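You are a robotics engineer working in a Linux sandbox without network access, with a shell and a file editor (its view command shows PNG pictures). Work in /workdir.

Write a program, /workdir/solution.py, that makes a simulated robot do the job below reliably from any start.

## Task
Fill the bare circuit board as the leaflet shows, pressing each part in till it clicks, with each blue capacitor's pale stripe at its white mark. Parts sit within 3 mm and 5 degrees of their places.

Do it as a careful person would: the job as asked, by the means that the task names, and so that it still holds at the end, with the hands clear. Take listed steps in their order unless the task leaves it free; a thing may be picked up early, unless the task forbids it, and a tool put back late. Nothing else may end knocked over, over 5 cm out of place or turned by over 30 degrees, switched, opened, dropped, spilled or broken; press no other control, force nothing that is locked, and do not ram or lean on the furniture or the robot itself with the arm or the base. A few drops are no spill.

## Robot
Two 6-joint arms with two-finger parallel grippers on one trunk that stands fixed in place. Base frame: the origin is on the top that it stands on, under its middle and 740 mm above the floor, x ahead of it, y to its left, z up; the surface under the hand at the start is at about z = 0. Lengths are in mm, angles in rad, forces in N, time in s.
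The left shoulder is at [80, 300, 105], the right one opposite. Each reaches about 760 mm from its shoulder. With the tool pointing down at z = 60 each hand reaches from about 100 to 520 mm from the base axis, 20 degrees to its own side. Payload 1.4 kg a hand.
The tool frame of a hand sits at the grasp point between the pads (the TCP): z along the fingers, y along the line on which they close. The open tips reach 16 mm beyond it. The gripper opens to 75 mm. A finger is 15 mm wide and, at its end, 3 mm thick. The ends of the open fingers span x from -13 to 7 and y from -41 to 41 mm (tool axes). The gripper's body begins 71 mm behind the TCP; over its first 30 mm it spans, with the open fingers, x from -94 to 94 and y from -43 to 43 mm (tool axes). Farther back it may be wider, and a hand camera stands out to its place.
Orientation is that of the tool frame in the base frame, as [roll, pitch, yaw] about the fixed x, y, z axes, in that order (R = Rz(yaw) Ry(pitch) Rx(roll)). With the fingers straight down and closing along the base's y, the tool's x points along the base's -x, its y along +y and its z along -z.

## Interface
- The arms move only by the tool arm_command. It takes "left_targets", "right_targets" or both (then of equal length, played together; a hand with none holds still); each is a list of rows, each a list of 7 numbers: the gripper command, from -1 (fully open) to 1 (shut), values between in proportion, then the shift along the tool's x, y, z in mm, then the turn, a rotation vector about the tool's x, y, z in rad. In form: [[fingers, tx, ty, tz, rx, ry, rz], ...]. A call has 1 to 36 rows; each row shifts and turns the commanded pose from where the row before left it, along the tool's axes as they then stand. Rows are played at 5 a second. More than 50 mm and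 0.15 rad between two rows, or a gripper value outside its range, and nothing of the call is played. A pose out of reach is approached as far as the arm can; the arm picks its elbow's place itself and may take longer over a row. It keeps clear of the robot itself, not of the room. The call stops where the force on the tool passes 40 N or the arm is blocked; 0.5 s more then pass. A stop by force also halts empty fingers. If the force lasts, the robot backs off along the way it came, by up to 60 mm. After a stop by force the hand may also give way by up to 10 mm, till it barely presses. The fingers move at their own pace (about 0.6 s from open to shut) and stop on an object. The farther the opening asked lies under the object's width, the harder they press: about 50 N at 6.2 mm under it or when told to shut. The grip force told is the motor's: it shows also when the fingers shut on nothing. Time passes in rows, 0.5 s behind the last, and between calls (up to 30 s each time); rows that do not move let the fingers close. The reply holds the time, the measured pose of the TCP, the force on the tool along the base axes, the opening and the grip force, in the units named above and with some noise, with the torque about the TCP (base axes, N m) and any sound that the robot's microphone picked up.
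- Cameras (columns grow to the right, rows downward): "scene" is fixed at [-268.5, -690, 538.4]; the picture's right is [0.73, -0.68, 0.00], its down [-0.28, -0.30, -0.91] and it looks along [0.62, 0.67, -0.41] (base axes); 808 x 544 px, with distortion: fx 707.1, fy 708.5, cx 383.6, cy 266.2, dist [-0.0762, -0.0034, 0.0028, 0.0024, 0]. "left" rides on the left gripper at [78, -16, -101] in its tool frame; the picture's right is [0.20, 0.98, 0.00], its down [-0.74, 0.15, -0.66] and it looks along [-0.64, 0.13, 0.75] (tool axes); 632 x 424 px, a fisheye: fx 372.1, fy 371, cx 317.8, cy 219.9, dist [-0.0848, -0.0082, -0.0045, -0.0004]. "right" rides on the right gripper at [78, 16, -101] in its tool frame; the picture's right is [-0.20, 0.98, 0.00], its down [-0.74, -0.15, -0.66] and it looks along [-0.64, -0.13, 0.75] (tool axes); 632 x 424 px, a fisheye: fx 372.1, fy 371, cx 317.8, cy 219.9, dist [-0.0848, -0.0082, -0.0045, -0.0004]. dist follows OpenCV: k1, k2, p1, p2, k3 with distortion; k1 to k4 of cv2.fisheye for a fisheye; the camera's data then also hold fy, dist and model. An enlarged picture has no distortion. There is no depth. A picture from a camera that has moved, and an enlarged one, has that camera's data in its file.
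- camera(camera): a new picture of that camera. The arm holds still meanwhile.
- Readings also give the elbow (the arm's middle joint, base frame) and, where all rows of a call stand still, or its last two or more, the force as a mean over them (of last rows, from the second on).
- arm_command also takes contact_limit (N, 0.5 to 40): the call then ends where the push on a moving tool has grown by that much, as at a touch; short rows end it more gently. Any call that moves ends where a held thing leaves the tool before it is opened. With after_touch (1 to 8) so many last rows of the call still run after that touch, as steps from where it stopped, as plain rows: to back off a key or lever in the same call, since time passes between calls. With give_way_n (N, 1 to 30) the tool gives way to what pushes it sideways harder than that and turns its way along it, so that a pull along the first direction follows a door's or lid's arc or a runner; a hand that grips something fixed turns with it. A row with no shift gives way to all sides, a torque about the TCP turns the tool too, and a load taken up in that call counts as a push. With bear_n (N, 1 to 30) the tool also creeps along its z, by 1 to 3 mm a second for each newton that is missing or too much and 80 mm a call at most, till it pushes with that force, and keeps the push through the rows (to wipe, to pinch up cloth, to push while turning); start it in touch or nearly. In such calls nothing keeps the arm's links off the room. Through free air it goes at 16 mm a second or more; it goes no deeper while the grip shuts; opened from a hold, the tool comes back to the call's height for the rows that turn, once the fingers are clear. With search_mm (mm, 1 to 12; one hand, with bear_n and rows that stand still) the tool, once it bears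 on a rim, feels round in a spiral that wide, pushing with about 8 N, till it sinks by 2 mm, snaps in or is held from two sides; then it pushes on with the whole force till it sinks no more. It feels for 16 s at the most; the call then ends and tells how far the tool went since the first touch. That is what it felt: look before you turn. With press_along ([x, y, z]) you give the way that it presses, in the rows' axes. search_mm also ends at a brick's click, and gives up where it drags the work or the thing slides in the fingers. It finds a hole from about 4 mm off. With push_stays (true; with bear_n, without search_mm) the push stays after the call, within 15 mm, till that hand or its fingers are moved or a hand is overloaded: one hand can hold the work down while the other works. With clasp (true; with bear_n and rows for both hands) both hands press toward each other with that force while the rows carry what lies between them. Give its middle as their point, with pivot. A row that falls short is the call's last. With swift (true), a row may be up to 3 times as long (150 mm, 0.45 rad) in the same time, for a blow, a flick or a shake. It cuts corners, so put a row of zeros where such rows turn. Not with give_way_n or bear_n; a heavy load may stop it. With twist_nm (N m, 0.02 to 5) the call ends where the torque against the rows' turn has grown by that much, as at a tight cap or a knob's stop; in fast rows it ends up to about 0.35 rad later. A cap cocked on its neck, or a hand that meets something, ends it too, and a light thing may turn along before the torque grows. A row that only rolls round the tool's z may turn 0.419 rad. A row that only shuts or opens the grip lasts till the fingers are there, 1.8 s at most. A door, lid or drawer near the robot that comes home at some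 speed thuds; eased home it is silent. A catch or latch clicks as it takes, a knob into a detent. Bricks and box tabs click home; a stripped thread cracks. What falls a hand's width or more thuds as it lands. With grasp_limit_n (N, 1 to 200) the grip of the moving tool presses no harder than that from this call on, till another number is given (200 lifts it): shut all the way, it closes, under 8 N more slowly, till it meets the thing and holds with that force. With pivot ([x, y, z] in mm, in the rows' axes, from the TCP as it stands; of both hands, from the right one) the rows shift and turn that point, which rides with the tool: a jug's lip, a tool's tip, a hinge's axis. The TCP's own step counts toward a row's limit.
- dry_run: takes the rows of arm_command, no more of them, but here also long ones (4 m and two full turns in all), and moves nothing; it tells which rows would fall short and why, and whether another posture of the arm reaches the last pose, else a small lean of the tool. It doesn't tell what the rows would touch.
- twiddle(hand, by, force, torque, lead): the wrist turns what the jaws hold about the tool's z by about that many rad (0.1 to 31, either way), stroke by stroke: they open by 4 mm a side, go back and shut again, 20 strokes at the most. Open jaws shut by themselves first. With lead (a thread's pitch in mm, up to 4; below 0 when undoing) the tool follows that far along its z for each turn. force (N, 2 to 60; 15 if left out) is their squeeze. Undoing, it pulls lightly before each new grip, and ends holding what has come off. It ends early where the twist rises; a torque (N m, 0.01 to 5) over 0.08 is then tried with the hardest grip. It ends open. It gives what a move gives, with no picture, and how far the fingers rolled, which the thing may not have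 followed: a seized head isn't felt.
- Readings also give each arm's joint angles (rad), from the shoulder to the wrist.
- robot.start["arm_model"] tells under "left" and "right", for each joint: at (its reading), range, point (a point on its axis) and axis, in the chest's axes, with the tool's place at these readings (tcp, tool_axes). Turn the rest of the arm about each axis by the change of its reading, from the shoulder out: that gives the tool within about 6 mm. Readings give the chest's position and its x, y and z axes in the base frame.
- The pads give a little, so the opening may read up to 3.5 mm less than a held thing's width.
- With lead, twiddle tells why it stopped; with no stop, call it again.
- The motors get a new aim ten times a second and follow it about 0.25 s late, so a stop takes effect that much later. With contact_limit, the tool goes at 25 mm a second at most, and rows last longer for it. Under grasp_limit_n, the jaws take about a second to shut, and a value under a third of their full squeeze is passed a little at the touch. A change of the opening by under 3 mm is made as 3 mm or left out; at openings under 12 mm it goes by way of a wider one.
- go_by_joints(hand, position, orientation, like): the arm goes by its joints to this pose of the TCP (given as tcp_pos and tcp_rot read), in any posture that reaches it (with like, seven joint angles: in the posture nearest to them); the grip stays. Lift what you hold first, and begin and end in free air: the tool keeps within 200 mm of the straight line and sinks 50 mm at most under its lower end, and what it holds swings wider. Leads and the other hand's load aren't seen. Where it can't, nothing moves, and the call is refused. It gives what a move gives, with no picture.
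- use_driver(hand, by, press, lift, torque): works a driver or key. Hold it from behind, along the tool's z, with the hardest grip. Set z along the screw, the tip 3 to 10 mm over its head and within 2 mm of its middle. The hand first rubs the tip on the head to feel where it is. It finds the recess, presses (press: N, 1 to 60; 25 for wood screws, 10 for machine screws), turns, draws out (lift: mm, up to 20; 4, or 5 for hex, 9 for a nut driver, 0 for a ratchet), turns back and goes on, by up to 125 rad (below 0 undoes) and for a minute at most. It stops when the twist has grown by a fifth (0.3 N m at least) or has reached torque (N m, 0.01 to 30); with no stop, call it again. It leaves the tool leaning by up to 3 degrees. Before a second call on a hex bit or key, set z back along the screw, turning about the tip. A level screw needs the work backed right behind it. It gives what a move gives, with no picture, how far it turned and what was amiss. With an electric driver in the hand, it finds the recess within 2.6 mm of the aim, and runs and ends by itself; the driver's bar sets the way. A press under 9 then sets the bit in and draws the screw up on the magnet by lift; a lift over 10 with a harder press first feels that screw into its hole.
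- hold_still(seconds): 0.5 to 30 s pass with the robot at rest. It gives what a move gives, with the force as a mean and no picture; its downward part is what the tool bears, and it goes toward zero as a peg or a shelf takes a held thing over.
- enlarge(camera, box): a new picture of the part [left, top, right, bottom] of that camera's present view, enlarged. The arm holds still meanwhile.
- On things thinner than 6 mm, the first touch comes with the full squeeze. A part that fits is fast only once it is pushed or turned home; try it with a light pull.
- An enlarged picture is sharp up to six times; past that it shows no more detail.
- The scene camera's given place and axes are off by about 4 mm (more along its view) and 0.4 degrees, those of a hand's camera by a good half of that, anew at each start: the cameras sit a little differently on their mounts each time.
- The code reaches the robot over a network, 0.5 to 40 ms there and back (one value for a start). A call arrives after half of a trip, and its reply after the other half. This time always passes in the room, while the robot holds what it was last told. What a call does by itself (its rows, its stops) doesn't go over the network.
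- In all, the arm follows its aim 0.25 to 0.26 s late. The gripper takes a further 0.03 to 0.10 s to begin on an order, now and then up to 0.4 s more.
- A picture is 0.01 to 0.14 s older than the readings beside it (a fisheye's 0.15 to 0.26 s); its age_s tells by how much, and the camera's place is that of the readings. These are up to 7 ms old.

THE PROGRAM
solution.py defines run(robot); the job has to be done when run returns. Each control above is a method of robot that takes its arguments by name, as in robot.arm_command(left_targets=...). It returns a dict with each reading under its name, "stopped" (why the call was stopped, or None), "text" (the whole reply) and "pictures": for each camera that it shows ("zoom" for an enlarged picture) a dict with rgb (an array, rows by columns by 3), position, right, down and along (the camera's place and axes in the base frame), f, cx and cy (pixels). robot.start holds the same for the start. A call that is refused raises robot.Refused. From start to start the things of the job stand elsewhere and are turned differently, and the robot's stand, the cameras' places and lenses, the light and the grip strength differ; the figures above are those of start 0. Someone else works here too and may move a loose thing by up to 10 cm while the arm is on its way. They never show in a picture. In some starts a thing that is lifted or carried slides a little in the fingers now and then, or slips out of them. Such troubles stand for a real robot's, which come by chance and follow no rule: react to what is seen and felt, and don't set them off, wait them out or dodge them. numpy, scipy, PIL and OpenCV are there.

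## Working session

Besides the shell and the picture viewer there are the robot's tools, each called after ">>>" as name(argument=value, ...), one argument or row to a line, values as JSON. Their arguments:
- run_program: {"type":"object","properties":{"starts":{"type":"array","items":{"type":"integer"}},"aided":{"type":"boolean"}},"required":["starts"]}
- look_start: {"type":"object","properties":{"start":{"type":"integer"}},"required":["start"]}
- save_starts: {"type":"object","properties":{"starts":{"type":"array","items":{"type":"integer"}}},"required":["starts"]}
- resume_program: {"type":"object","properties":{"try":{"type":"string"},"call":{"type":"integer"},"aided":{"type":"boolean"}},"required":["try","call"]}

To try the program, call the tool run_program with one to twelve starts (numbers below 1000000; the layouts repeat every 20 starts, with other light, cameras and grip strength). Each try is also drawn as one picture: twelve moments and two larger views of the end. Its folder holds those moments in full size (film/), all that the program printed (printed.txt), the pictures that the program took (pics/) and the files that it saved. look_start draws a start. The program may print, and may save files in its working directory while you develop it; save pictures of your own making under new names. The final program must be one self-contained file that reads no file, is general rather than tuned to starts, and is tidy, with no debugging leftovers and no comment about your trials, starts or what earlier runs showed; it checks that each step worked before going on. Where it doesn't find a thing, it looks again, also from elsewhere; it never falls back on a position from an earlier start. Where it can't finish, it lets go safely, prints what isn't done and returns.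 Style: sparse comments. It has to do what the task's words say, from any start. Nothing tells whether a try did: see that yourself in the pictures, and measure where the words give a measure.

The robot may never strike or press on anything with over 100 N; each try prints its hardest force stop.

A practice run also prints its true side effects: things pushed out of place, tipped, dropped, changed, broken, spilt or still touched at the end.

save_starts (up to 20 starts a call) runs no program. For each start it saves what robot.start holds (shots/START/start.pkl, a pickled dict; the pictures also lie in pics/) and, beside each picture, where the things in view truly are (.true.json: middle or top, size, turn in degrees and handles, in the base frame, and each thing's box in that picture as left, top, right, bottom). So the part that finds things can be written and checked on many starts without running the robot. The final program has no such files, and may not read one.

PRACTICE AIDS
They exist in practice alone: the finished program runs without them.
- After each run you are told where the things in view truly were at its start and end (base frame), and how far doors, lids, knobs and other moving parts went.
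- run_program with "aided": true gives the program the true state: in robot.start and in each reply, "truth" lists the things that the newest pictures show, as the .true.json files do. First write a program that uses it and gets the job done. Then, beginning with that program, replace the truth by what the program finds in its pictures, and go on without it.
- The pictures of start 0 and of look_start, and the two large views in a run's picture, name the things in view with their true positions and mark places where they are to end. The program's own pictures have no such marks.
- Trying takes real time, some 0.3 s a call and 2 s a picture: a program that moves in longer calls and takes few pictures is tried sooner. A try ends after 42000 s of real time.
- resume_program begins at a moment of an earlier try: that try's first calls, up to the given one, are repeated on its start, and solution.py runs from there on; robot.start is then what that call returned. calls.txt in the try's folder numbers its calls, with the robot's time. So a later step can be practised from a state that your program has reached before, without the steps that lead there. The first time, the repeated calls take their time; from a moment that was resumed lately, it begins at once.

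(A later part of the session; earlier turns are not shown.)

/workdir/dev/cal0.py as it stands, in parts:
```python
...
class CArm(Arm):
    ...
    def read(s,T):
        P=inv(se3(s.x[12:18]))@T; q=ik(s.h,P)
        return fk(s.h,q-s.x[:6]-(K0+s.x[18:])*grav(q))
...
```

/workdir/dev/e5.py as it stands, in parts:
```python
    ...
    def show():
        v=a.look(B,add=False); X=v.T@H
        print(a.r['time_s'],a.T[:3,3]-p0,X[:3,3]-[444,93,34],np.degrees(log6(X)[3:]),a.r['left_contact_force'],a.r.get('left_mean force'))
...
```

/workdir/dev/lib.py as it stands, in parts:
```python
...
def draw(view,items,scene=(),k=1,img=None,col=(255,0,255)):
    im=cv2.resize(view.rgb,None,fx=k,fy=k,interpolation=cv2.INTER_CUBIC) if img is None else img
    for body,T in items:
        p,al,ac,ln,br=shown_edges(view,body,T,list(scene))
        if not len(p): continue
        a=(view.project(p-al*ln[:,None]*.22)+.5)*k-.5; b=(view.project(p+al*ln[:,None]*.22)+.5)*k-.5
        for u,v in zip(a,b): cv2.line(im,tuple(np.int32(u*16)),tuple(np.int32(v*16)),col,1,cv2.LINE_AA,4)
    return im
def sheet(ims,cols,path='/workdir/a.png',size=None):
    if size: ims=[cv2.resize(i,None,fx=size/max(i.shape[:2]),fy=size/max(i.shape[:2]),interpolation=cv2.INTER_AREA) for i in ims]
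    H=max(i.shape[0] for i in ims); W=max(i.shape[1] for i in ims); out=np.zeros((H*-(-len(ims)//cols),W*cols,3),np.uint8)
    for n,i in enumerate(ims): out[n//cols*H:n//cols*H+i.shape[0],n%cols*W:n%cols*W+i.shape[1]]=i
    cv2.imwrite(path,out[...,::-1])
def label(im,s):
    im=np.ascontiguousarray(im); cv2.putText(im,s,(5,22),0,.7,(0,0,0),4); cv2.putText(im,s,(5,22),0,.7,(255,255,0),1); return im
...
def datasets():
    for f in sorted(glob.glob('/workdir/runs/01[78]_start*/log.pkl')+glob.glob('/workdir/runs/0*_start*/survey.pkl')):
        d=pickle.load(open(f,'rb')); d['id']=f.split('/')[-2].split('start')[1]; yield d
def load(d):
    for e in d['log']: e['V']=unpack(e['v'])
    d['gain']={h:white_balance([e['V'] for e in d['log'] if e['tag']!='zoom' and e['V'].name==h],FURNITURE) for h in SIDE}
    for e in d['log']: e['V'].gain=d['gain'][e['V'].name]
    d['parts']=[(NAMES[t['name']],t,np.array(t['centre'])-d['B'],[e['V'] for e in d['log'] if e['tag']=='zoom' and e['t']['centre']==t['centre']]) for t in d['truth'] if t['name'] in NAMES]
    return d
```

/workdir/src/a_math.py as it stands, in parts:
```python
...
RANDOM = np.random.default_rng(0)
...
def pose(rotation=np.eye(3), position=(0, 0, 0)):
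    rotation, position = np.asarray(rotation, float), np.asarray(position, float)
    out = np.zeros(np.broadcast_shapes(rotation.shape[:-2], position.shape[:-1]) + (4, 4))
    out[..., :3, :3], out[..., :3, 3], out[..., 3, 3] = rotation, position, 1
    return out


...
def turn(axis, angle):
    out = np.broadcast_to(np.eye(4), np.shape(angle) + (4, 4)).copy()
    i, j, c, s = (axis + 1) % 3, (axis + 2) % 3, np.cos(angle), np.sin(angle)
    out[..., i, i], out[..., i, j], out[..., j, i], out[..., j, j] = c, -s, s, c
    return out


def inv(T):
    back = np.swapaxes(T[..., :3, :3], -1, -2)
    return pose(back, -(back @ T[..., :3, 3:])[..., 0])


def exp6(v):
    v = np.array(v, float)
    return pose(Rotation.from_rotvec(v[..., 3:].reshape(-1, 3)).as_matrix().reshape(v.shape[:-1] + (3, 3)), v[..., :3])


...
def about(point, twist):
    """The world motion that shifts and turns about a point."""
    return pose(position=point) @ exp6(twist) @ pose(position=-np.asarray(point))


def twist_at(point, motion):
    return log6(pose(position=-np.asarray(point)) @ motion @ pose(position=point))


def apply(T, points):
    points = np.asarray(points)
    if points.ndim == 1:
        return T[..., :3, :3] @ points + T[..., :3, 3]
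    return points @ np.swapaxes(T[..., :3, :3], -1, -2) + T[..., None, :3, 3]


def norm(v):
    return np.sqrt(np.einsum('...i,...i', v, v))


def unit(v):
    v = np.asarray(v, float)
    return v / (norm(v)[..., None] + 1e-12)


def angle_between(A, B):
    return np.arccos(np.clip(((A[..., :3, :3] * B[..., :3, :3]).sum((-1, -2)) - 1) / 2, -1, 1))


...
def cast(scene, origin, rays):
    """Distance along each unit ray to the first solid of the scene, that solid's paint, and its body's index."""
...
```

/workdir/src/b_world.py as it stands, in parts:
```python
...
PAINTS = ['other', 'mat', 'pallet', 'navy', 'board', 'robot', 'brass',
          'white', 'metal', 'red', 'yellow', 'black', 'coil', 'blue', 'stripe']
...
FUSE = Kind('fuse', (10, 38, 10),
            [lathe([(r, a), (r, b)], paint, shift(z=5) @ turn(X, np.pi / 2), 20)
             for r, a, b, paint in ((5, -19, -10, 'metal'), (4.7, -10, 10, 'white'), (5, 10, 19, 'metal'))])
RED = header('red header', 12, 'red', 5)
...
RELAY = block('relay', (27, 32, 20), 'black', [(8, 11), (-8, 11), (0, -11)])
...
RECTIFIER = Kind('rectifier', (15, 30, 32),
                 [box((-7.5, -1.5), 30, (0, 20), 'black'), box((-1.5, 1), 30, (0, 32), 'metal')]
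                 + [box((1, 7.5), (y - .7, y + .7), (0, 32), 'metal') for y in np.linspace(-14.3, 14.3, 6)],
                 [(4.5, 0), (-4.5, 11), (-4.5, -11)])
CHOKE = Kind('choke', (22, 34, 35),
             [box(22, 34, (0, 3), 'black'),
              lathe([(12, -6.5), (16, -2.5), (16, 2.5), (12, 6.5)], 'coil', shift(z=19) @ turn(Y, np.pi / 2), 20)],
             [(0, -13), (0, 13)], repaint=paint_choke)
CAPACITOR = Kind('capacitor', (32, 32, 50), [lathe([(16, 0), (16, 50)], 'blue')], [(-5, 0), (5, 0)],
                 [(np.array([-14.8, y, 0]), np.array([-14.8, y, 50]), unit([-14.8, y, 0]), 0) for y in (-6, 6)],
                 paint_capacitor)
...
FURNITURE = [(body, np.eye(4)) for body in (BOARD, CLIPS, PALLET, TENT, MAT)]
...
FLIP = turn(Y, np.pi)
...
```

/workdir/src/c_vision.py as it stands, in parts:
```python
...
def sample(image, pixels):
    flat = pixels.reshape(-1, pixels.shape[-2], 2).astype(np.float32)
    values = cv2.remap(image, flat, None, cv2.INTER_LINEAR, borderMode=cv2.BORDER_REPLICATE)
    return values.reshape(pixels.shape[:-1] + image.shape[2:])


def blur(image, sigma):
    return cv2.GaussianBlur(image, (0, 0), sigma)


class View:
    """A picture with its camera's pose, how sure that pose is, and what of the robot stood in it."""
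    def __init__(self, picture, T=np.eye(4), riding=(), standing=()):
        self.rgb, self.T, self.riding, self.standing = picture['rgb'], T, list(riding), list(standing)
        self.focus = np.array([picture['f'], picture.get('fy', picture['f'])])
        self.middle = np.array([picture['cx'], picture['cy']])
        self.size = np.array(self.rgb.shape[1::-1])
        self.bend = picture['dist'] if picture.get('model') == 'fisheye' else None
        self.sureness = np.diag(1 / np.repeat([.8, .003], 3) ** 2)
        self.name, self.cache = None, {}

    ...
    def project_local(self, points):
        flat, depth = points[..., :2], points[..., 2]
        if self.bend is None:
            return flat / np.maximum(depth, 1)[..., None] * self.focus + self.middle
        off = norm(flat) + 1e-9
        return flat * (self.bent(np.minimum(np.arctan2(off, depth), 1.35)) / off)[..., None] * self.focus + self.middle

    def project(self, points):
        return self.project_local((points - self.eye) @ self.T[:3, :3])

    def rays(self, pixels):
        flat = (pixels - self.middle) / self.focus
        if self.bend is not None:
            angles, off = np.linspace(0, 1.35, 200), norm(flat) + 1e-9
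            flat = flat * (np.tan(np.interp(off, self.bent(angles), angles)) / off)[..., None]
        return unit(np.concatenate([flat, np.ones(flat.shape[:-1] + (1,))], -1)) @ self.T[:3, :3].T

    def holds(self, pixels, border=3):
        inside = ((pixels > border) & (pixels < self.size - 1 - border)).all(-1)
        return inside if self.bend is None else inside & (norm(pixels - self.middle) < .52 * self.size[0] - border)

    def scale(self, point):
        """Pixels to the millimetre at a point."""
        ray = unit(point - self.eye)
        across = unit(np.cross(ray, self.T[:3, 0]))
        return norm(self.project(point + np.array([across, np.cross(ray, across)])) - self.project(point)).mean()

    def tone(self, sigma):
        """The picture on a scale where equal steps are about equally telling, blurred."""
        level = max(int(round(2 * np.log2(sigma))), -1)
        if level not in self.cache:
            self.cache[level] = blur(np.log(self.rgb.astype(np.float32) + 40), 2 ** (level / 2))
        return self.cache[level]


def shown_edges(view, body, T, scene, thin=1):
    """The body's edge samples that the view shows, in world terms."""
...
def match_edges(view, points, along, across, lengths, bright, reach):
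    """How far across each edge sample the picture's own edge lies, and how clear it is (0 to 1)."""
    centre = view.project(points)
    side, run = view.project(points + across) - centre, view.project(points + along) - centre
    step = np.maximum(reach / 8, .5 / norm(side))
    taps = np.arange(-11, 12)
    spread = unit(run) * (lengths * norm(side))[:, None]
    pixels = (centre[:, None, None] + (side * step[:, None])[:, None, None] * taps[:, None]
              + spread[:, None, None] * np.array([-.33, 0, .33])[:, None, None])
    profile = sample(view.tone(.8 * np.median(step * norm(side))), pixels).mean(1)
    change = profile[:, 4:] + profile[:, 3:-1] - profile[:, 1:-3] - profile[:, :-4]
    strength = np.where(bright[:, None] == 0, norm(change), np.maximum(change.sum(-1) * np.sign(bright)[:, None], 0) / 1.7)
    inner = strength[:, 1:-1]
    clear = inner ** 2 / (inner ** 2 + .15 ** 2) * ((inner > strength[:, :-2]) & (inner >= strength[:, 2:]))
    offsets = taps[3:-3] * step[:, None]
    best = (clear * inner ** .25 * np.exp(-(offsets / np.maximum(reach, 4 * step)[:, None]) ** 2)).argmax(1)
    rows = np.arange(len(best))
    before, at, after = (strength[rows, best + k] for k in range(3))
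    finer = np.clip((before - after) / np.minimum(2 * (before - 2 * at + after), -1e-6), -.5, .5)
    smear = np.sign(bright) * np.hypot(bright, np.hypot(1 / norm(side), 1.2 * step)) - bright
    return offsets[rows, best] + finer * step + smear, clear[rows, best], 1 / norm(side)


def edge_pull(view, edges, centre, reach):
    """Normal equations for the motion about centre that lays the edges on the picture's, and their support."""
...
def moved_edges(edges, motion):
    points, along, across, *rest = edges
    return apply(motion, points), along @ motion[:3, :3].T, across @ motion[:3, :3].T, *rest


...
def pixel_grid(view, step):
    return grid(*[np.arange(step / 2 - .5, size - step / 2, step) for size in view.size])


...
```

```bash
cd /workdir && cat > src/d_parts.py <<'E'


# ---------------------------------------------------------------- parts in pictures

# Each paint's colours under white balance: runs from a dark to a light shade, with their spread and share.
SHADES = {
    'pallet': [((70, 67, 56), (220, 213, 185), 2.8, 1), ((15, 13, 6), (90, 82, 50), 5, .05)],
    'mat': [((18, 28, 24), (95, 142, 121), 4.5, 1)],
    'navy': [((12, 15, 21), (80, 95, 128), 4.5, 1), ((4, 4, 4), (30, 32, 34), 4, .1)],
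    'board': [((15, 60, 32), (115, 175, 135), 10, 1), ((90, 140, 105), (255, 255, 255), 7, .1)],
    'brass': [((40, 32, 5), (220, 190, 90), 14, 1)],
    'white': [((115, 111, 104), (255, 250, 245), 4, 1)],
    'metal': [((50, 51, 52), (245, 245, 250), 4, 1), ((60, 59, 53), (160, 157, 144), 3, .4)],
    'red': [((55, 14, 12), (200, 52, 47), 10, 1), ((150, 40, 36), (230, 110, 105), 10, .3)],
    'yellow': [((100, 80, 12), (255, 215, 60), 12, 1)],
    'black': [((5, 5, 5), (60, 61, 62), 3.5, 1), ((60, 61, 62), (130, 132, 132), 3, .2)],
    'coil': [((25, 14, 5), (210, 125, 65), 11, 1), ((10, 28, 12), (75, 155, 85), 10, .4)],
    'blue': [((18, 16, 40), (68, 64, 140), 7, 1), ((50, 48, 100), (140, 138, 175), 8, .25)],
    'stripe': [((85, 83, 97), (225, 222, 242), 6, 1)]}
PART_PAINTS = PAINTS[PAINTS.index('white'):]
CUBE = pose(Rotation.create_group('O').as_matrix())


def likelihood(colours, paint):
    total = 0
    for dark, light, spread, share in SHADES[paint]:
        run, offset = np.subtract(light, dark, dtype=np.float32), colours - np.float32(dark)
        miss = offset - np.clip(offset @ run / (run @ run), 0, 1)[..., None] * run
        total = total + np.float32(share / spread ** 2 / norm(run)) / (1 + np.einsum('...i,...i', miss, miss) / (6 * spread ** 2)) ** 4
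    return total


def paint_odds(view, scene, step):
    """On a coarser grid: how much more each pixel looks like each part's paint than like what should be there."""
    pixels = pixel_grid(view, step)
    shape = len(np.unique(pixels[:, 0])), -1
    depth, behind, _ = cast(scene + view.robot, view.eye, view.rays(pixels))
    behind = np.where(view.holds(pixels, 0), behind, 0).reshape(shape)
    raw = sample(blur(np.float32(view.rgb), .45 * step), pixels.reshape(*shape, 2))
    colours = np.minimum(np.where(raw.min(-1, keepdims=True) > 235, raw * view.gain.mean(), raw * view.gain), 255).astype(np.float32)
    likes = {paint: likelihood(colours, paint) for paint in SHADES}
    usual = 3e-7 + .03 * sum(likes.values())
    for paint, like in likes.items():
        usual = usual + like * cv2.dilate(np.uint8(behind == PAINTS.index(paint)), np.ones((3, 3), np.uint8))
    odds = {paint: (likes[paint] - usual) / (likes[paint] + usual) for paint in PART_PAINTS}
    known = ndimage.minimum_filter(~np.isin(behind, [0, PAINTS.index('robot')]), 3)
    return odds, depth.reshape(shape), known


class Clues:
    """A view boiled down for scoring many poses of a part quickly."""

    def __init__(self, view, scene, point):
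        self.view, scale = view, view.scale(point)
        self.step = max(scale / 2.2, 1.)
        odds, depth, known = paint_odds(view, scene, self.step)
        self.depth = ndimage.minimum_filter(depth, 2)
        tone = sample(view.tone(.55 * self.step), pixel_grid(view, self.step).reshape(*depth.shape, 2))
        du, dv = np.gradient(tone, axis=(0, 1))
        tensor = np.stack([(dv * dv).sum(-1), -2 * (du * dv).sum(-1), (du * du).sum(-1)], -1)
        tensor /= tensor[..., :1] + tensor[..., 2:] + .05 ** 2
        colours = np.stack([np.where(known, odds[p], np.minimum(odds[p], .2)) if p in odds else 0 * depth for p in PAINTS], -1)
        self.levels = [(blur(colours, sigma).reshape(-1, len(PAINTS)), blur(tensor, sigma).reshape(-1, 3) * gain)
                       for sigma, gain in ((2.4, 2.), (.9, 1.2))]

    def cells(self, local):
        pixels = (self.view.project_local(local) + .5) / self.step
        u, v = (np.clip(pixels[..., k], 0, self.depth.shape[k] - 1).astype(np.int32) for k in (0, 1))
        cells = u * self.depth.shape[1] + v
        inside = (np.abs(pixels[..., 0] - u) < 1) & (np.abs(pixels[..., 1] - v) < 1)
        return cells, inside & (norm(local) < self.depth.ravel()[cells] + 3), pixels

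    def colour(self, kind, poses, level=1, thin=1):
        """The area of the part's picture that has the right paint less that which has not, and the whole area."""
        points, normals, area, paints = kind.body.skin
        seen = (inv(self.view.T) @ poses).astype(np.float32)
        local = apply(seen, np.float32(points[::thin]))
        facing = -np.einsum('nmi,nmi->nm', unit(local), np.float32(normals[::thin]) @ np.swapaxes(seen[:, :3, :3], 1, 2))
        cells, shown, _ = self.cells(local)
        weight = np.maximum(facing, 0) * shown * (area * thin) * (paints[::thin] != 'other')
        return (weight * self.levels[level][0][cells, [PAINTS.index(p) for p in paints[::thin]]]).sum(1), weight.sum(1)

    def score(self, kind, poses, level):
        thin = 1 + len(kind.body.edges) // 350
        edges = np.float32(kind.body.edges[::thin])
        seen = (inv(self.view.T) @ poses).astype(np.float32)
        eye = inv(seen)[:, :3, 3]
        a, b = (eye @ edges[:, k:k + 3].T - (edges[:, k:k + 3] * edges[:, :3]).sum(1) for k in (6, 9))
        which, edge = np.nonzero((a * b < 0) | (edges[:, 13] > 0) & (a > 0) & (b > 0))
        local = np.einsum('nij,nj->ni', seen[which, :3, :3], edges[edge, :3]) + seen[which, :3, 3]
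        cells, shown, pixels = self.cells(local)
        along = np.einsum('nij,nj->ni', seen[which, :3, :3], edges[edge, 3:6])
        run = (self.view.project_local(local + along) + .5) / self.step - pixels
        (u, v), tensor = unit(run).T, self.levels[level][1][cells]
        response = np.minimum(tensor[:, 0] * u * u + tensor[:, 1] * u * v + tensor[:, 2] * v * v, 1) - .35
        lines = np.bincount(which, response * shown * edges[edge, 12] * norm(run) / 2.2 * thin, len(poses))
        return self.colour(kind, poses, level, 2)[0] + 2.5 * lines


def evolve(kind, clues, poses, stages):
    """Let each pose try random small changes and keep the better; fewer poses go on from stage to stage."""
    centred, back = poses @ pose(position=kind.middle), pose(position=-kind.middle)
    for keep, level, rounds, tries, reach, swing in stages:
        def score(candidates):
            return sum(clue.score(kind, candidates @ back, level) for clue in clues)

        scores = score(centred)
        order = np.argsort(-scores)[:keep]
        centred, scores, rows = centred[order], scores[order], np.arange(len(order))
        for _ in range(rounds):
            sizes = RANDOM.choice([.15, .5, 1.], (len(rows), tries, 2))
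            changed = centred[:, None] @ exp6(RANDOM.normal(0, 1, (len(rows), tries, 6)) * np.repeat(sizes * (reach, swing), 3, -1))
            new = score(changed.reshape(-1, 4, 4)).reshape(-1, tries)
            best = new.argmax(1)
            better = new[rows, best] > scores
            centred[better], scores[better] = changed[rows, best][better], new[rows, best][better]
    return centred[np.argsort(-scores)] @ back


def polish(kind, T, views, scene, reaches=(2, 1.5, 1, .7, .5, .4), prior=None):
    """Lay the part's edges on those of the views, each view with its own small error.

    Returns the pose, the pose as each view has it, and the lengths of edge that agree and that should show.
    """
    centre, count = apply(T, kind.middle), len(views)
    belief, sureness = prior or (T, np.diag(np.repeat([10, .5], 3) ** -2.))
    trusts = []
    for view in views:
        lever = np.eye(6)
        lever[:3, 3:] = np.cross(centre - view.eye, np.eye(3))
        trusts.append(np.linalg.inv(lever @ np.linalg.inv(view.sureness) @ lever.T + np.diag(np.repeat([.05, .001], 3) ** 2)))
    each = [T] * count
    for turn_, reach in enumerate(reaches):
        if turn_ % 2 == 0:
            edges = [moved_edges(shown_edges(view, kind.body, own, scene), inv(own)) for view, own in zip(views, each)]
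        H, pull = np.zeros((count + 1, 6, count + 1, 6)), np.zeros((count + 1, 6))
        H[-1, :, -1], pull[-1] = sureness, sureness @ twist_at(centre, belief @ inv(T))
        agreed = 0
        for k, view in enumerate(views):
            own, drawn, support = edge_pull(view, moved_edges(edges[k], each[k]), centre, reach)
            tie = trusts[k] @ twist_at(centre, T @ inv(each[k]))
            H[k, :, k], H[k, :, -1], H[-1, :, k], pull[k] = own + trusts[k], -trusts[k], -trusts[k], drawn + tie
            H[-1, :, -1] += trusts[k]
            pull[-1] -= tie
            agreed += support * edges[k][3].sum()
        steps = np.linalg.solve(H.reshape(pull.size, -1), pull.ravel()).reshape(-1, 6)
        *each, T = about(centre, steps) @ np.array(each + [T])
    return T, each, agreed, sum(e[3].sum() for e in edges)


class Fit:
    """A part's pose in some views, with its merit against other fits and its quality from 0 to 1."""

    def __init__(self, kind, T, clues, scene, **options):
        self.kind = kind
        self.T, self.each, agreed, length = polish(kind, T, [clue.view for clue in clues], scene, **options)
        right, area = np.sum([clue.colour(kind, own[None]) for clue, own in zip(clues, self.each)], 0)[:, 0]
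        self.merit = agreed - .35 * length + .25 * right
        self.edges, self.colour = agreed / (length + 10), right / (area + 20)
        self.lead = np.inf


def look_alikes(kind):
    """Turns of the part that leave its bulk about as it was."""
    if kind is FUSE:
        return []
    if kind is CAPACITOR:
        turns = [turn(Z, a) @ over for a in np.arange(12) * np.pi / 6 for over in (np.eye(4), FLIP)][1:]
    else:
        turns = [T for T in CUBE if np.abs(np.abs(T[:3, :3]) @ kind.size - kind.size).max() < 5.5 and np.trace(T) < 3.9]
    return [pose(position=kind.middle) @ T @ pose(position=-kind.middle) for T in turns]


def symmetries(kind):
    """Turns of the part after which it fits its place as well as before."""
    if kind is FUSE:
        return about(kind.middle, np.arange(4)[:, None] * [0, 0, 0, 0, np.pi / 2, 0]) @ turn(Z, [[[0]], [[np.pi]]])[:, 0]
    return turn(Z, [0.] if kind in (RELAY, RECTIFIER, CAPACITOR) else [0, np.pi])


def same_pose(kind, A, B, within=3., swing=.3):
    if norm(apply(A, kind.middle) - apply(B, kind.middle)) > within:
        return False
    if kind is FUSE:
        return abs(A[:3, Y] @ B[:3, Y]) > np.cos(swing)
    return angle_between(A @ symmetries(kind), B).min() < swing


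def recognise(kind, clues, scene, point):
    """The best fit of a kind near a point; its lead is over the best different pose."""
    turns = (turn(Z, np.arange(5) * np.pi / 10)[:, None] @ CUBE).reshape(-1, 4, 4)
    size = kind.size.max()
    start = evolve(kind, clues, pose(position=point) @ turns @ pose(position=-kind.middle), [(12, 0, 5, 8, size / 5, .1)])[0]
    seeds = pose(position=apply(start, kind.middle)) @ turns @ pose(position=-kind.middle)
    poses = evolve(kind, clues, np.concatenate([start[None], seeds]),
                   [(60, 0, 4, 5, size / 14, .2), (20, 0, 6, 8, 1.5, .15), (8, 1, 8, 12, .7, .08)])
    fits = []
    for T in poses:
        if len(fits) < 3 and not any(same_pose(kind, T, fit.T, 1.5, .15) for fit in fits):
            fits.append(Fit(kind, T, clues, scene))
    first = max(fits, key=lambda fit: fit.merit)
    for other in look_alikes(kind):
        if not any(same_pose(kind, first.T @ other, fit.T, 1, .1) for fit in fits):
            fits.append(Fit(kind, first.T @ other, clues, scene))
    best = max(fits, key=lambda fit: fit.merit)
    best.lead = min([best.merit - fit.merit for fit in fits if not same_pose(kind, fit.T, best.T, 4, .6)], default=np.inf)
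    return best
E
sed -i 's/self.name, self.cache = None, {}/self.name, self.gain, self.cache = None, np.ones(3), {}/' src/c_vision.py
cat > dev/fitall.py <<'E'
exec(open('/workdir/dev/lib.py').read())
cv2.setNumThreads(1)
only=sys.argv[1:]; out={}; ims=[]
for d in map(load,datasets()):
    for n,(k,t,c,vs) in enumerate(d['parts']):
        if not vs or only and not any(o in k.name for o in only): continue
        t0=time.process_time(); p=c+RANDOM.normal(0,2,3); clues=[Clues(v,FURNITURE,p) for v in vs]; f=recognise(k,clues,FURNITURE,p)
        mid=apply(f.T,k.body.centre); tilt=np.degrees(np.arccos(f.T[2,2])); bad=norm(mid-c)>2 or (k is not FUSE and abs(tilt-t['tilt'])>3)
        out[d['id'],n]=f.T,f.each,bad
        S=f"{d['id']} {n} {k.name[:9]}"
        if bad or f.lead<10 or f.edges<.5 or f.colour<.3 or only: print(S,len(vs),mid-c,round(tilt),t['tilt'],'e%.2f c%.2f lead %.0f t%.1f'%(f.edges,f.colour,f.lead,time.process_time()-t0),'BAD'*int(bad))
pickle.dump(out,open('/workdir/dev/fits%s.pkl'%''.join(only),'wb'))
E
export OMP_NUM_THREADS=1; time python3 dev/fitall.py
```

```text
5 0 fuse 3 [0.46 0.58 2.13] 60 0 e0.26 c0.61 lead inf t0.5 BAD
5 1 white hea 3 [-1.08 -0.72  2.73] 86 90 e0.46 c0.75 lead 60 t0.6 BAD
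5 2 red heade 3 [0.32 1.16 1.98] 91 90 e0.52 c0.70 lead 72 t0.7 BAD
5 3 film capa 3 [ 0.75  0.66 -0.63] 91 90 e0.47 c0.70 lead 141 t0.7 
5 4 film capa 3 [-0.4   0.85 -0.47] 91 90 e0.41 c0.65 lead 71 t0.7 
5 6 resistor 3 [0.62 1.15 1.16] 92 90 e0.48 c0.50 lead 58 t0.7 
5 7 resistor 3 [ 1.11 -0.29  0.96] 92 90 e0.47 c0.62 lead 50 t0.7 
5 9 choke 3 [-0.66  0.95 -1.04] 101 101 e0.26 c0.48 lead 337 t0.9 
5 10 capacitor 3 [5.01 0.47 0.74] 90 90 e0.47 c0.80 lead 34 t1.3 BAD
5 11 capacitor 3 [-1.29 -1.45  0.11] 91 90 e0.41 c0.75 lead 97 t1.3 
5 12 capacitor 3 [ 0.95  0.48 -0.22] 90 90 e0.40 c0.76 lead 54 t1.3 
121 0 fuse 3 [0.72 0.27 1.39] 54 0 e0.21 c0.59 lead inf t0.4 
121 1 white hea 3 [ 0.94 -1.49  1.91] 90 90 e0.49 c0.69 lead 73 t0.6 BAD
121 4 film capa 3 [ 1.35  0.98 -6.26] 1 180 e0.63 c0.74 lead 7 t0.7 BAD
121 5 relay 3 [ 0.7  -1.11 -1.15] 1 0 e0.36 c0.61 lead 23 t1.1 
121 6 resistor 3 [-0.03 -0.74  1.75] 93 90 e0.35 c0.51 lead 45 t0.7 
121 7 resistor 3 [-1.05 -0.81  2.44] 41 39 e0.52 c0.67 lead 56 t0.6 BAD
121 8 rectifier 3 [ 1.18  0.19 -0.45] 86 85 e0.40 c0.76 lead 156 t1.1 
121 9 choke 3 [-0.83 -0.23  1.72] 98 97 e0.26 c0.52 lead 459 t0.9 
121 10 capacitor 3 [-0.49 -0.72  4.26] 1 0 e0.30 c0.31 lead 25 t1.3 BAD
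121 11 capacitor 3 [ 6.42  1.46 -0.05] 90 90 e0.46 c0.73 lead 6 t1.2 BAD
121 12 capacitor 3 [ 0.18 -0.24 -0.33] 0 0 e0.46 c0.20 lead 218 t1.2 
121 13 capacitor 3 [ 0.36 -6.06 -0.98] 91 90 e0.39 c0.80 lead 42 t1.2 BAD
28 0 fuse 3 [ 0.12 -0.93  2.75] 49 0 e0.27 c0.44 lead inf t0.4 BAD
28 3 film capa 3 [ 1.37  0.45 -0.89] 90 90 e0.47 c0.74 lead 41 t0.7 
28 4 relay 3 [ 0.1  -2.36 -2.53] 91 90 e0.49 c0.35 lead 160 t1.1 BAD
28 5 resistor 1 [-0.09 -3.22 -0.6 ] 93 90 e0.58 c0.33 lead 11 t0.2 BAD
28 6 resistor 3 [0.54 0.82 0.24] 91 90 e0.39 c0.45 lead 60 t0.7 
28 7 rectifier 3 [1.2  0.23 1.54] 129 129 e0.38 c0.39 lead 124 t1.1 
28 8 choke 3 [0.52 0.48 1.86] 114 115 e0.19 c0.52 lead 294 t0.9 
28 9 capacitor 3 [-1.47 -0.16  2.55] 91 90 e0.50 c0.67 lead 151 t1.2 BAD
28 10 capacitor 3 [-0.09  1.23  1.51] 1 0 e0.37 c0.10 lead 88 t1.3 
28 11 capacitor 3 [-0.04 -0.48  1.84] 90 90 e0.37 c0.69 lead 119 t1.2 
28 12 capacitor 3 [0.76 1.7  1.96] 91 90 e0.35 c0.73 lead 20 t1.2 BAD
50 0 fuse 3 [-0.03 -0.06  2.51] 29 0 e0.33 c0.56 lead inf t0.4 BAD
50 1 white hea 3 [1.26 1.88 1.48] 96 90 e0.35 c0.60 lead 49 t0.6 BAD
50 2 red heade 3 [-0.7   0.53  1.17] 90 90 e0.46 c0.67 lead 55 t0.7 
50 4 film capa 3 [ 0.42  0.93 -0.9 ] 90 90 e0.47 c0.69 lead 6 t0.7 
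50 6 resistor 3 [2.99 4.92 0.93] 90 90 e0.39 c0.50 lead 5 t0.6 BAD
50 7 resistor 3 [-0.22  0.58  1.44] 92 90 e0.40 c0.54 lead 58 t0.6 
50 9 choke 3 [ 1.71 -1.29 -0.9 ] 98 97 e0.24 c0.20 lead 14 t0.8 BAD
50 10 capacitor 3 [1.44 0.62 1.4 ] 90 90 e0.45 c0.71 lead 66 t1.1 BAD
50 11 capacitor 3 [ 6.14 -6.31 -1.07] 98 90 e0.20 c0.66 lead 2 t1.2 BAD
50 12 capacitor 3 [-0.33  0.29  0.83] 90 90 e0.44 c0.59 lead 51 t1.2 
50 13 capacitor 3 [ 2.08 -4.16 -0.41] 90 90 e0.50 c0.75 lead 32 t1.2 BAD
72 0 fuse 3 [0.61 0.17 1.01] 43 0 e0.25 c0.62 lead inf t0.4 
72 1 white hea 3 [1.75 0.21 1.75] 92 90 e0.28 c0.44 lead 16 t0.6 BAD
72 2 red heade 3 [-0.08 -0.08  2.45] 90 90 e0.50 c0.62 lead 54 t0.7 BAD
72 3 film capa 3 [ 1.16  0.68 -1.3 ] 89 90 e0.46 c0.70 lead 61 t0.6 
72 4 film capa 3 [ 1.42 -1.67 -1.34] 90 90 e0.56 c0.74 lead 64 t0.6 BAD
72 5 relay 3 [-1.43  0.25 -3.05] 21 21 e0.52 c0.79 lead 98 t1.0 BAD
72 6 resistor 3 [0.06 0.91 0.68] 89 90 e0.43 c0.52 lead 46 t0.6 
72 7 resistor 3 [-1.56 -0.52  2.48] 89 90 e0.34 c0.40 lead 54 t0.7 BAD
72 8 rectifier 3 [ 0.75 -0.28  1.  ] 90 90 e0.43 c0.78 lead 70 t1.1 
72 9 choke 3 [ 1.17  0.2  -0.22] 98 97 e0.25 c0.60 lead 507 t0.8 
72 10 capacitor 3 [ 0.64 -4.84  0.04] 90 90 e0.51 c0.80 lead 9 t1.2 BAD
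72 11 capacitor 3 [ 0.36 -0.05 -0.12] 89 90 e0.48 c0.63 lead 24 t1.2 
72 12 capacitor 3 [ 1.04 -0.23  0.98] 90 90 e0.45 c0.69 lead 15 t1.1 
72 13 capacitor 3 [4.94 1.72 0.58] 90 90 e0.49 c0.72 lead 20 t1.2 BAD
97 0 fuse 3 [-0.12 -0.36  2.16] 68 0 e0.21 c0.54 lead inf t0.4 BAD
97 1 white hea 3 [-0.31  0.03  1.72] 90 90 e0.39 c0.63 lead 27 t0.5 
97 2 red heade 3 [0.02 0.83 1.97] 90 90 e0.38 c0.58 lead 41 t0.7 BAD
97 5 relay 3 [ 0.79 -1.75 -0.33] 91 90 e0.51 c0.26 lead 200 t1.0 
97 6 resistor 3 [ 0.38 -0.27  1.36] 91 90 e0.43 c0.59 lead 80 t0.6 
97 7 resistor 3 [-0.02  0.82  0.77] 91 90 e0.39 c0.57 lead 35 t0.6 
97 9 choke 3 [ 0.53 -0.08  1.28] 95 97 e0.21 c0.43 lead 382 t0.8 
97 11 capacitor 3 [ 0.43 -0.3   1.68] 90 90 e0.51 c0.74 lead 1 t1.2 
97 12 capacitor 3 [0.99 0.65 0.83] 90 90 e0.44 c0.69 lead 3 t1.2 
97 13 capacitor 3 [0.66 0.4  0.68] 89 90 e0.36 c0.68 lead 24 t1.3 
real	1m13.187s
user	1m12.417s
sys	0m0.743s
```

```bash
cd /workdir && python3 - <<'E'
p='src/c_vision.py'; s=open(p).read()
s=s.replace('''    def tone(self, sigma):
        """The picture on a scale where equal steps are about equally telling, blurred."""
''','''    def blurred(self, sigma):
''').replace("blur(np.log(self.rgb.astype(np.float32) + 40), 2 ** (level / 2))","blur(np.float32(self.rgb), 2 ** (level / 2))")
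s=s.replace("sample(view.tone(.8","sample(view.blurred(.8")
s=s.replace("""    clear = inner ** 2 / (inner ** 2 + .15 ** 2) * (""","""    contrast = inner / (profile[:, 3:-3].mean(-1) + 40)
    clear = contrast ** 2 / (contrast ** 2 + .1 ** 2) * (""").replace("clear * inner ** .25","clear * contrast ** .25")
open(p,'w').write(s)
p='src/d_parts.py'; s=open(p).read()
s=s.replace("tone = sample(view.tone(.55 * self.step), pixel_grid(view, self.step).reshape(*depth.shape, 2))","tone = np.log(sample(view.blurred(.55 * self.step), pixel_grid(view, self.step).reshape(*depth.shape, 2)) + 40)")
s=s.replace("sample(blur(np.float32(view.rgb), .45 * step)","sample(view.blurred(.45 * step)")
open(p,'w').write(s)
E
cat > dev/show.py <<'E'
exec(open('/workdir/dev/lib.py').read())
# show.py size cols id:n:view ...
F=pickle.load(open('/workdir/dev/fits.pkl','rb')); D={d['id']:d for d in datasets()}; ims=[]; size=int(sys.argv[1])
for a in sys.argv[3:]:
    i,n,*vi=a.split(':'); d=D[i]
    if 'parts' not in d: load(d)
    k,t,c,vs=d['parts'][int(n)]; T,each,_=F[i,int(n)]
    for j in (map(int,vi[0]) if vi else range(len(vs))):
        V=vs[j]; m=apply(each[j],k.body.centre); u=V.project(m); r=V.scale(m)*k.body.radius*1.05; z=size/2/r
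        W=View(dict(rgb=cv2.warpAffine(V.rgb,np.array([[z,0,size/2-z*u[0]],[0,z,size/2-z*u[1]]]),(size,size),flags=cv2.INTER_CUBIC),f=V.focus[0]*z,cx=(V.middle[0]-u[0])*z+size/2,cy=(V.middle[1]-u[1])*z+size/2),V.T)
        if k in(RELAY,CHOKE,CAPACITOR,RECTIFIER): W.rgb=(255*(W.rgb/255.)**.6).astype(np.uint8)
        ims.append(label(draw(W,[(k.body,each[j])],col=(0,255,0) if k in (RED,CAPACITOR) else (255,0,0)),f'{i}:{n}:{j}'))
sheet(ims,int(sys.argv[2]))
E
export OMP_NUM_THREADS=1; python3 dev/fitall.py | grep BAD; python3 dev/show.py 400 4 5:0:01 72:1:012 97:2:012 72:7:01 72:4:01
```

```text
5 0 fuse 3 [0.52 0.53 2.24] 34 0 e0.25 c0.64 lead inf t0.5 BAD
5 1 white hea 3 [-1.07 -0.73  2.7 ] 87 90 e0.50 c0.75 lead 68 t0.6 BAD
5 2 red heade 3 [0.34 1.23 1.99] 90 90 e0.56 c0.71 lead 78 t0.8 BAD
5 11 capacitor 3 [-0.58  4.68 -0.02] 89 90 e0.44 c0.79 lead 0 t1.4 BAD
5 13 capacitor 3 [ 6.64  3.72 -0.08] 91 90 e0.49 c0.80 lead 23 t1.3 BAD
121 1 white hea 3 [ 0.92 -1.59  1.78] 90 90 e0.49 c0.71 lead 63 t0.6 BAD
121 6 resistor 3 [ 0.23 -0.67  1.45] 93 90 e0.32 c0.47 lead 43 t0.7 BAD
121 7 resistor 3 [-1.   -0.79  2.09] 41 39 e0.51 c0.68 lead 55 t0.6 BAD
121 10 capacitor 3 [-0.48 -0.16  4.64] 1 0 e0.32 c0.31 lead 19 t1.3 BAD
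121 13 capacitor 3 [ 0.34 -6.1  -0.98] 91 90 e0.41 c0.80 lead 17 t1.3 BAD
28 0 fuse 3 [ 0.12 -0.98  2.87] 65 0 e0.25 c0.45 lead inf t0.4 BAD
28 4 relay 3 [ 0.12 -2.46 -2.54] 90 90 e0.51 c0.35 lead 151 t1.0 BAD
28 5 resistor 1 [ 0.03 -3.09 -0.49] 93 90 e0.58 c0.32 lead 9 t0.2 BAD
28 7 rectifier 3 [1.45 1.35 2.67] 130 129 e0.33 c0.39 lead 81 t1.1 BAD
28 9 capacitor 3 [-1.37 -0.12  2.4 ] 91 90 e0.55 c0.67 lead 146 t1.3 BAD
28 10 capacitor 3 [-0.12  0.88  1.89] 0 0 e0.40 c0.10 lead 77 t1.3 BAD
28 11 capacitor 3 [5.93 2.45 1.11] 90 90 e0.42 c0.68 lead 18 t1.3 BAD
28 12 capacitor 3 [0.21 0.3  2.65] 92 90 e0.40 c0.77 lead 11 t1.2 BAD
50 0 fuse 3 [-0.06 -0.04  2.49] 23 0 e0.28 c0.55 lead inf t0.4 BAD
50 1 white hea 3 [1.28 1.84 1.38] 96 90 e0.38 c0.60 lead 47 t0.6 BAD
50 6 resistor 3 [2.98 4.91 0.8 ] 90 90 e0.39 c0.50 lead 2 t0.6 BAD
50 9 choke 3 [ 1.59 -1.28 -0.79] 98 97 e0.28 c0.20 lead 45 t0.9 BAD
50 10 capacitor 3 [1.49 0.69 1.36] 90 90 e0.49 c0.71 lead 94 t1.2 BAD
50 11 capacitor 3 [ 6.11 -6.09 -1.15] 95 90 e0.29 c0.68 lead 35 t1.2 BAD
50 12 capacitor 3 [5.26 3.2  0.52] 90 90 e0.43 c0.61 lead 1 t1.2 BAD
50 13 capacitor 3 [ 1.84 -3.71 -1.  ] 91 90 e0.50 c0.75 lead 12 t1.3 BAD
72 1 white hea 3 [1.95 0.17 1.87] 95 90 e0.30 c0.44 lead 18 t0.6 BAD
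72 2 red heade 3 [-0.09 -0.08  2.24] 90 90 e0.57 c0.62 lead 61 t0.7 BAD
72 3 film capa 3 [ 1.32  0.66 -1.75] 90 90 e0.53 c0.71 lead 137 t0.6 BAD
72 4 film capa 3 [ 1.37 -1.64 -1.66] 90 90 e0.65 c0.75 lead 98 t0.7 BAD
72 5 relay 3 [-1.83 -0.21 -2.41] 16 21 e0.31 c0.77 lead 0 t1.1 BAD
72 7 resistor 3 [-1.55 -0.53  2.48] 89 90 e0.36 c0.40 lead 45 t0.7 BAD
97 0 fuse 3 [ 0.23 -0.6   2.41] 54 0 e0.27 c0.48 lead inf t0.4 BAD
97 11 capacitor 3 [ 6.55 -0.    1.09] 90 90 e0.61 c0.71 lead 3 t1.3 BAD
97 12 capacitor 3 [ 2.63 -5.91  0.67] 90 90 e0.46 c0.72 lead 10 t1.3 BAD
```

```bash
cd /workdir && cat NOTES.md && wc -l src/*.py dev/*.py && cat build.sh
```

```text
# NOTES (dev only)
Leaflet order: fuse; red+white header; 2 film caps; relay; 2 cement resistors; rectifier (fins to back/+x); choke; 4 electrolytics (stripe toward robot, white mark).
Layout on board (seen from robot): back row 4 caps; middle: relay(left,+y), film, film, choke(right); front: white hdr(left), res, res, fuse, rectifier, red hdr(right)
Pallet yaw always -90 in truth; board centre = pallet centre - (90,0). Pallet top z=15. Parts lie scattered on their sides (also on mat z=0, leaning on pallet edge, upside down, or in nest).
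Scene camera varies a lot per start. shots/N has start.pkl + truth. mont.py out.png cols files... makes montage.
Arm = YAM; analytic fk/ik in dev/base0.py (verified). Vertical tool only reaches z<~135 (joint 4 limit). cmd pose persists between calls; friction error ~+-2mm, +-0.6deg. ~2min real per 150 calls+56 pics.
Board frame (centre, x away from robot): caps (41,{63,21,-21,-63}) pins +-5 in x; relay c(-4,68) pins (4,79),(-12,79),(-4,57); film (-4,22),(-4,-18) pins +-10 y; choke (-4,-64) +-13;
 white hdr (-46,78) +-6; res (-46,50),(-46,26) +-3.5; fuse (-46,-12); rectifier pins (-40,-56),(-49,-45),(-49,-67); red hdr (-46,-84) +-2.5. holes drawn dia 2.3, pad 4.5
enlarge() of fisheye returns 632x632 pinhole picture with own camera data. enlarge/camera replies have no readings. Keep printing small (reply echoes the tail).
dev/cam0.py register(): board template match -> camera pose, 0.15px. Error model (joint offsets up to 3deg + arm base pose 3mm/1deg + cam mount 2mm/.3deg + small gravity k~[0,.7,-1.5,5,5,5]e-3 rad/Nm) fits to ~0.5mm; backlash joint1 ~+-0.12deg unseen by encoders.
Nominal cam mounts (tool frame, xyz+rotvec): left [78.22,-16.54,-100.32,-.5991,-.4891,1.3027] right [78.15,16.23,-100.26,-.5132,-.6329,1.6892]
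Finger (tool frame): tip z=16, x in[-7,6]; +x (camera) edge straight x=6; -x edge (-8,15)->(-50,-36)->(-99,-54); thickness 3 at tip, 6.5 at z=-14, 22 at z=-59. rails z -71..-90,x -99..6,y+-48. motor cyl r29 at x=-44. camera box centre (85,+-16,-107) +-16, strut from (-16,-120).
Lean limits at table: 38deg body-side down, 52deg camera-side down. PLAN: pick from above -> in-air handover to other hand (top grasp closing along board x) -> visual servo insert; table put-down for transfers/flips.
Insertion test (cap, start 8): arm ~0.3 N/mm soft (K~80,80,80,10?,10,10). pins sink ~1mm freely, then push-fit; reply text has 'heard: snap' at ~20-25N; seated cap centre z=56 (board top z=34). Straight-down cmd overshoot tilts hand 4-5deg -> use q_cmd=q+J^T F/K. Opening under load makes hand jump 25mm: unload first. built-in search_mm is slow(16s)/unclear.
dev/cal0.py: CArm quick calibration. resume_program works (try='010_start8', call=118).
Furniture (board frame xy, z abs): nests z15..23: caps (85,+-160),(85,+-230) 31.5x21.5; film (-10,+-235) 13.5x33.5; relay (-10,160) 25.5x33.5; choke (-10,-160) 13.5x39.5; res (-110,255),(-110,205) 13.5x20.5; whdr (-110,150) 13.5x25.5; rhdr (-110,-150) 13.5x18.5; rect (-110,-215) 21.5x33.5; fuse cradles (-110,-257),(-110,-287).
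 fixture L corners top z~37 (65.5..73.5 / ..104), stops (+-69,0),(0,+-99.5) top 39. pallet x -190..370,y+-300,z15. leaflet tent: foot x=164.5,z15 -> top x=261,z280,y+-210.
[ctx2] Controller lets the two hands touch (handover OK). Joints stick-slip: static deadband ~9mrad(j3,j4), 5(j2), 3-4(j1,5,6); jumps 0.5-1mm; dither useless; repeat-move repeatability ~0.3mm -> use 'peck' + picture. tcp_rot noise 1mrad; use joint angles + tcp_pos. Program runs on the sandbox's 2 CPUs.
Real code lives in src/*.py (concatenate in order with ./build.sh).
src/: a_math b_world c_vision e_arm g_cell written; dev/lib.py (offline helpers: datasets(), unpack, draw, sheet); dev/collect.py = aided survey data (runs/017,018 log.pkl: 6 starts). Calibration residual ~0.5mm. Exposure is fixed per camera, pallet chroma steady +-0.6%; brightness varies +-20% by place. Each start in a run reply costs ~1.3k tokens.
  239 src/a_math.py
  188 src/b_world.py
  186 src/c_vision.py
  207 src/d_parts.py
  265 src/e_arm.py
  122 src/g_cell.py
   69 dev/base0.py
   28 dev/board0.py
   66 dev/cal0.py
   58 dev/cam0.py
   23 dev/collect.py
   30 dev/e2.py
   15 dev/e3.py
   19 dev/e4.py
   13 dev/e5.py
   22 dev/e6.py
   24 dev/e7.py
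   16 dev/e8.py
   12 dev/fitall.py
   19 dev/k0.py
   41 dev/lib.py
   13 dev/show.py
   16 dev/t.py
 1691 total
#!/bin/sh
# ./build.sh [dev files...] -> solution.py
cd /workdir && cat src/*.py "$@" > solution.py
```

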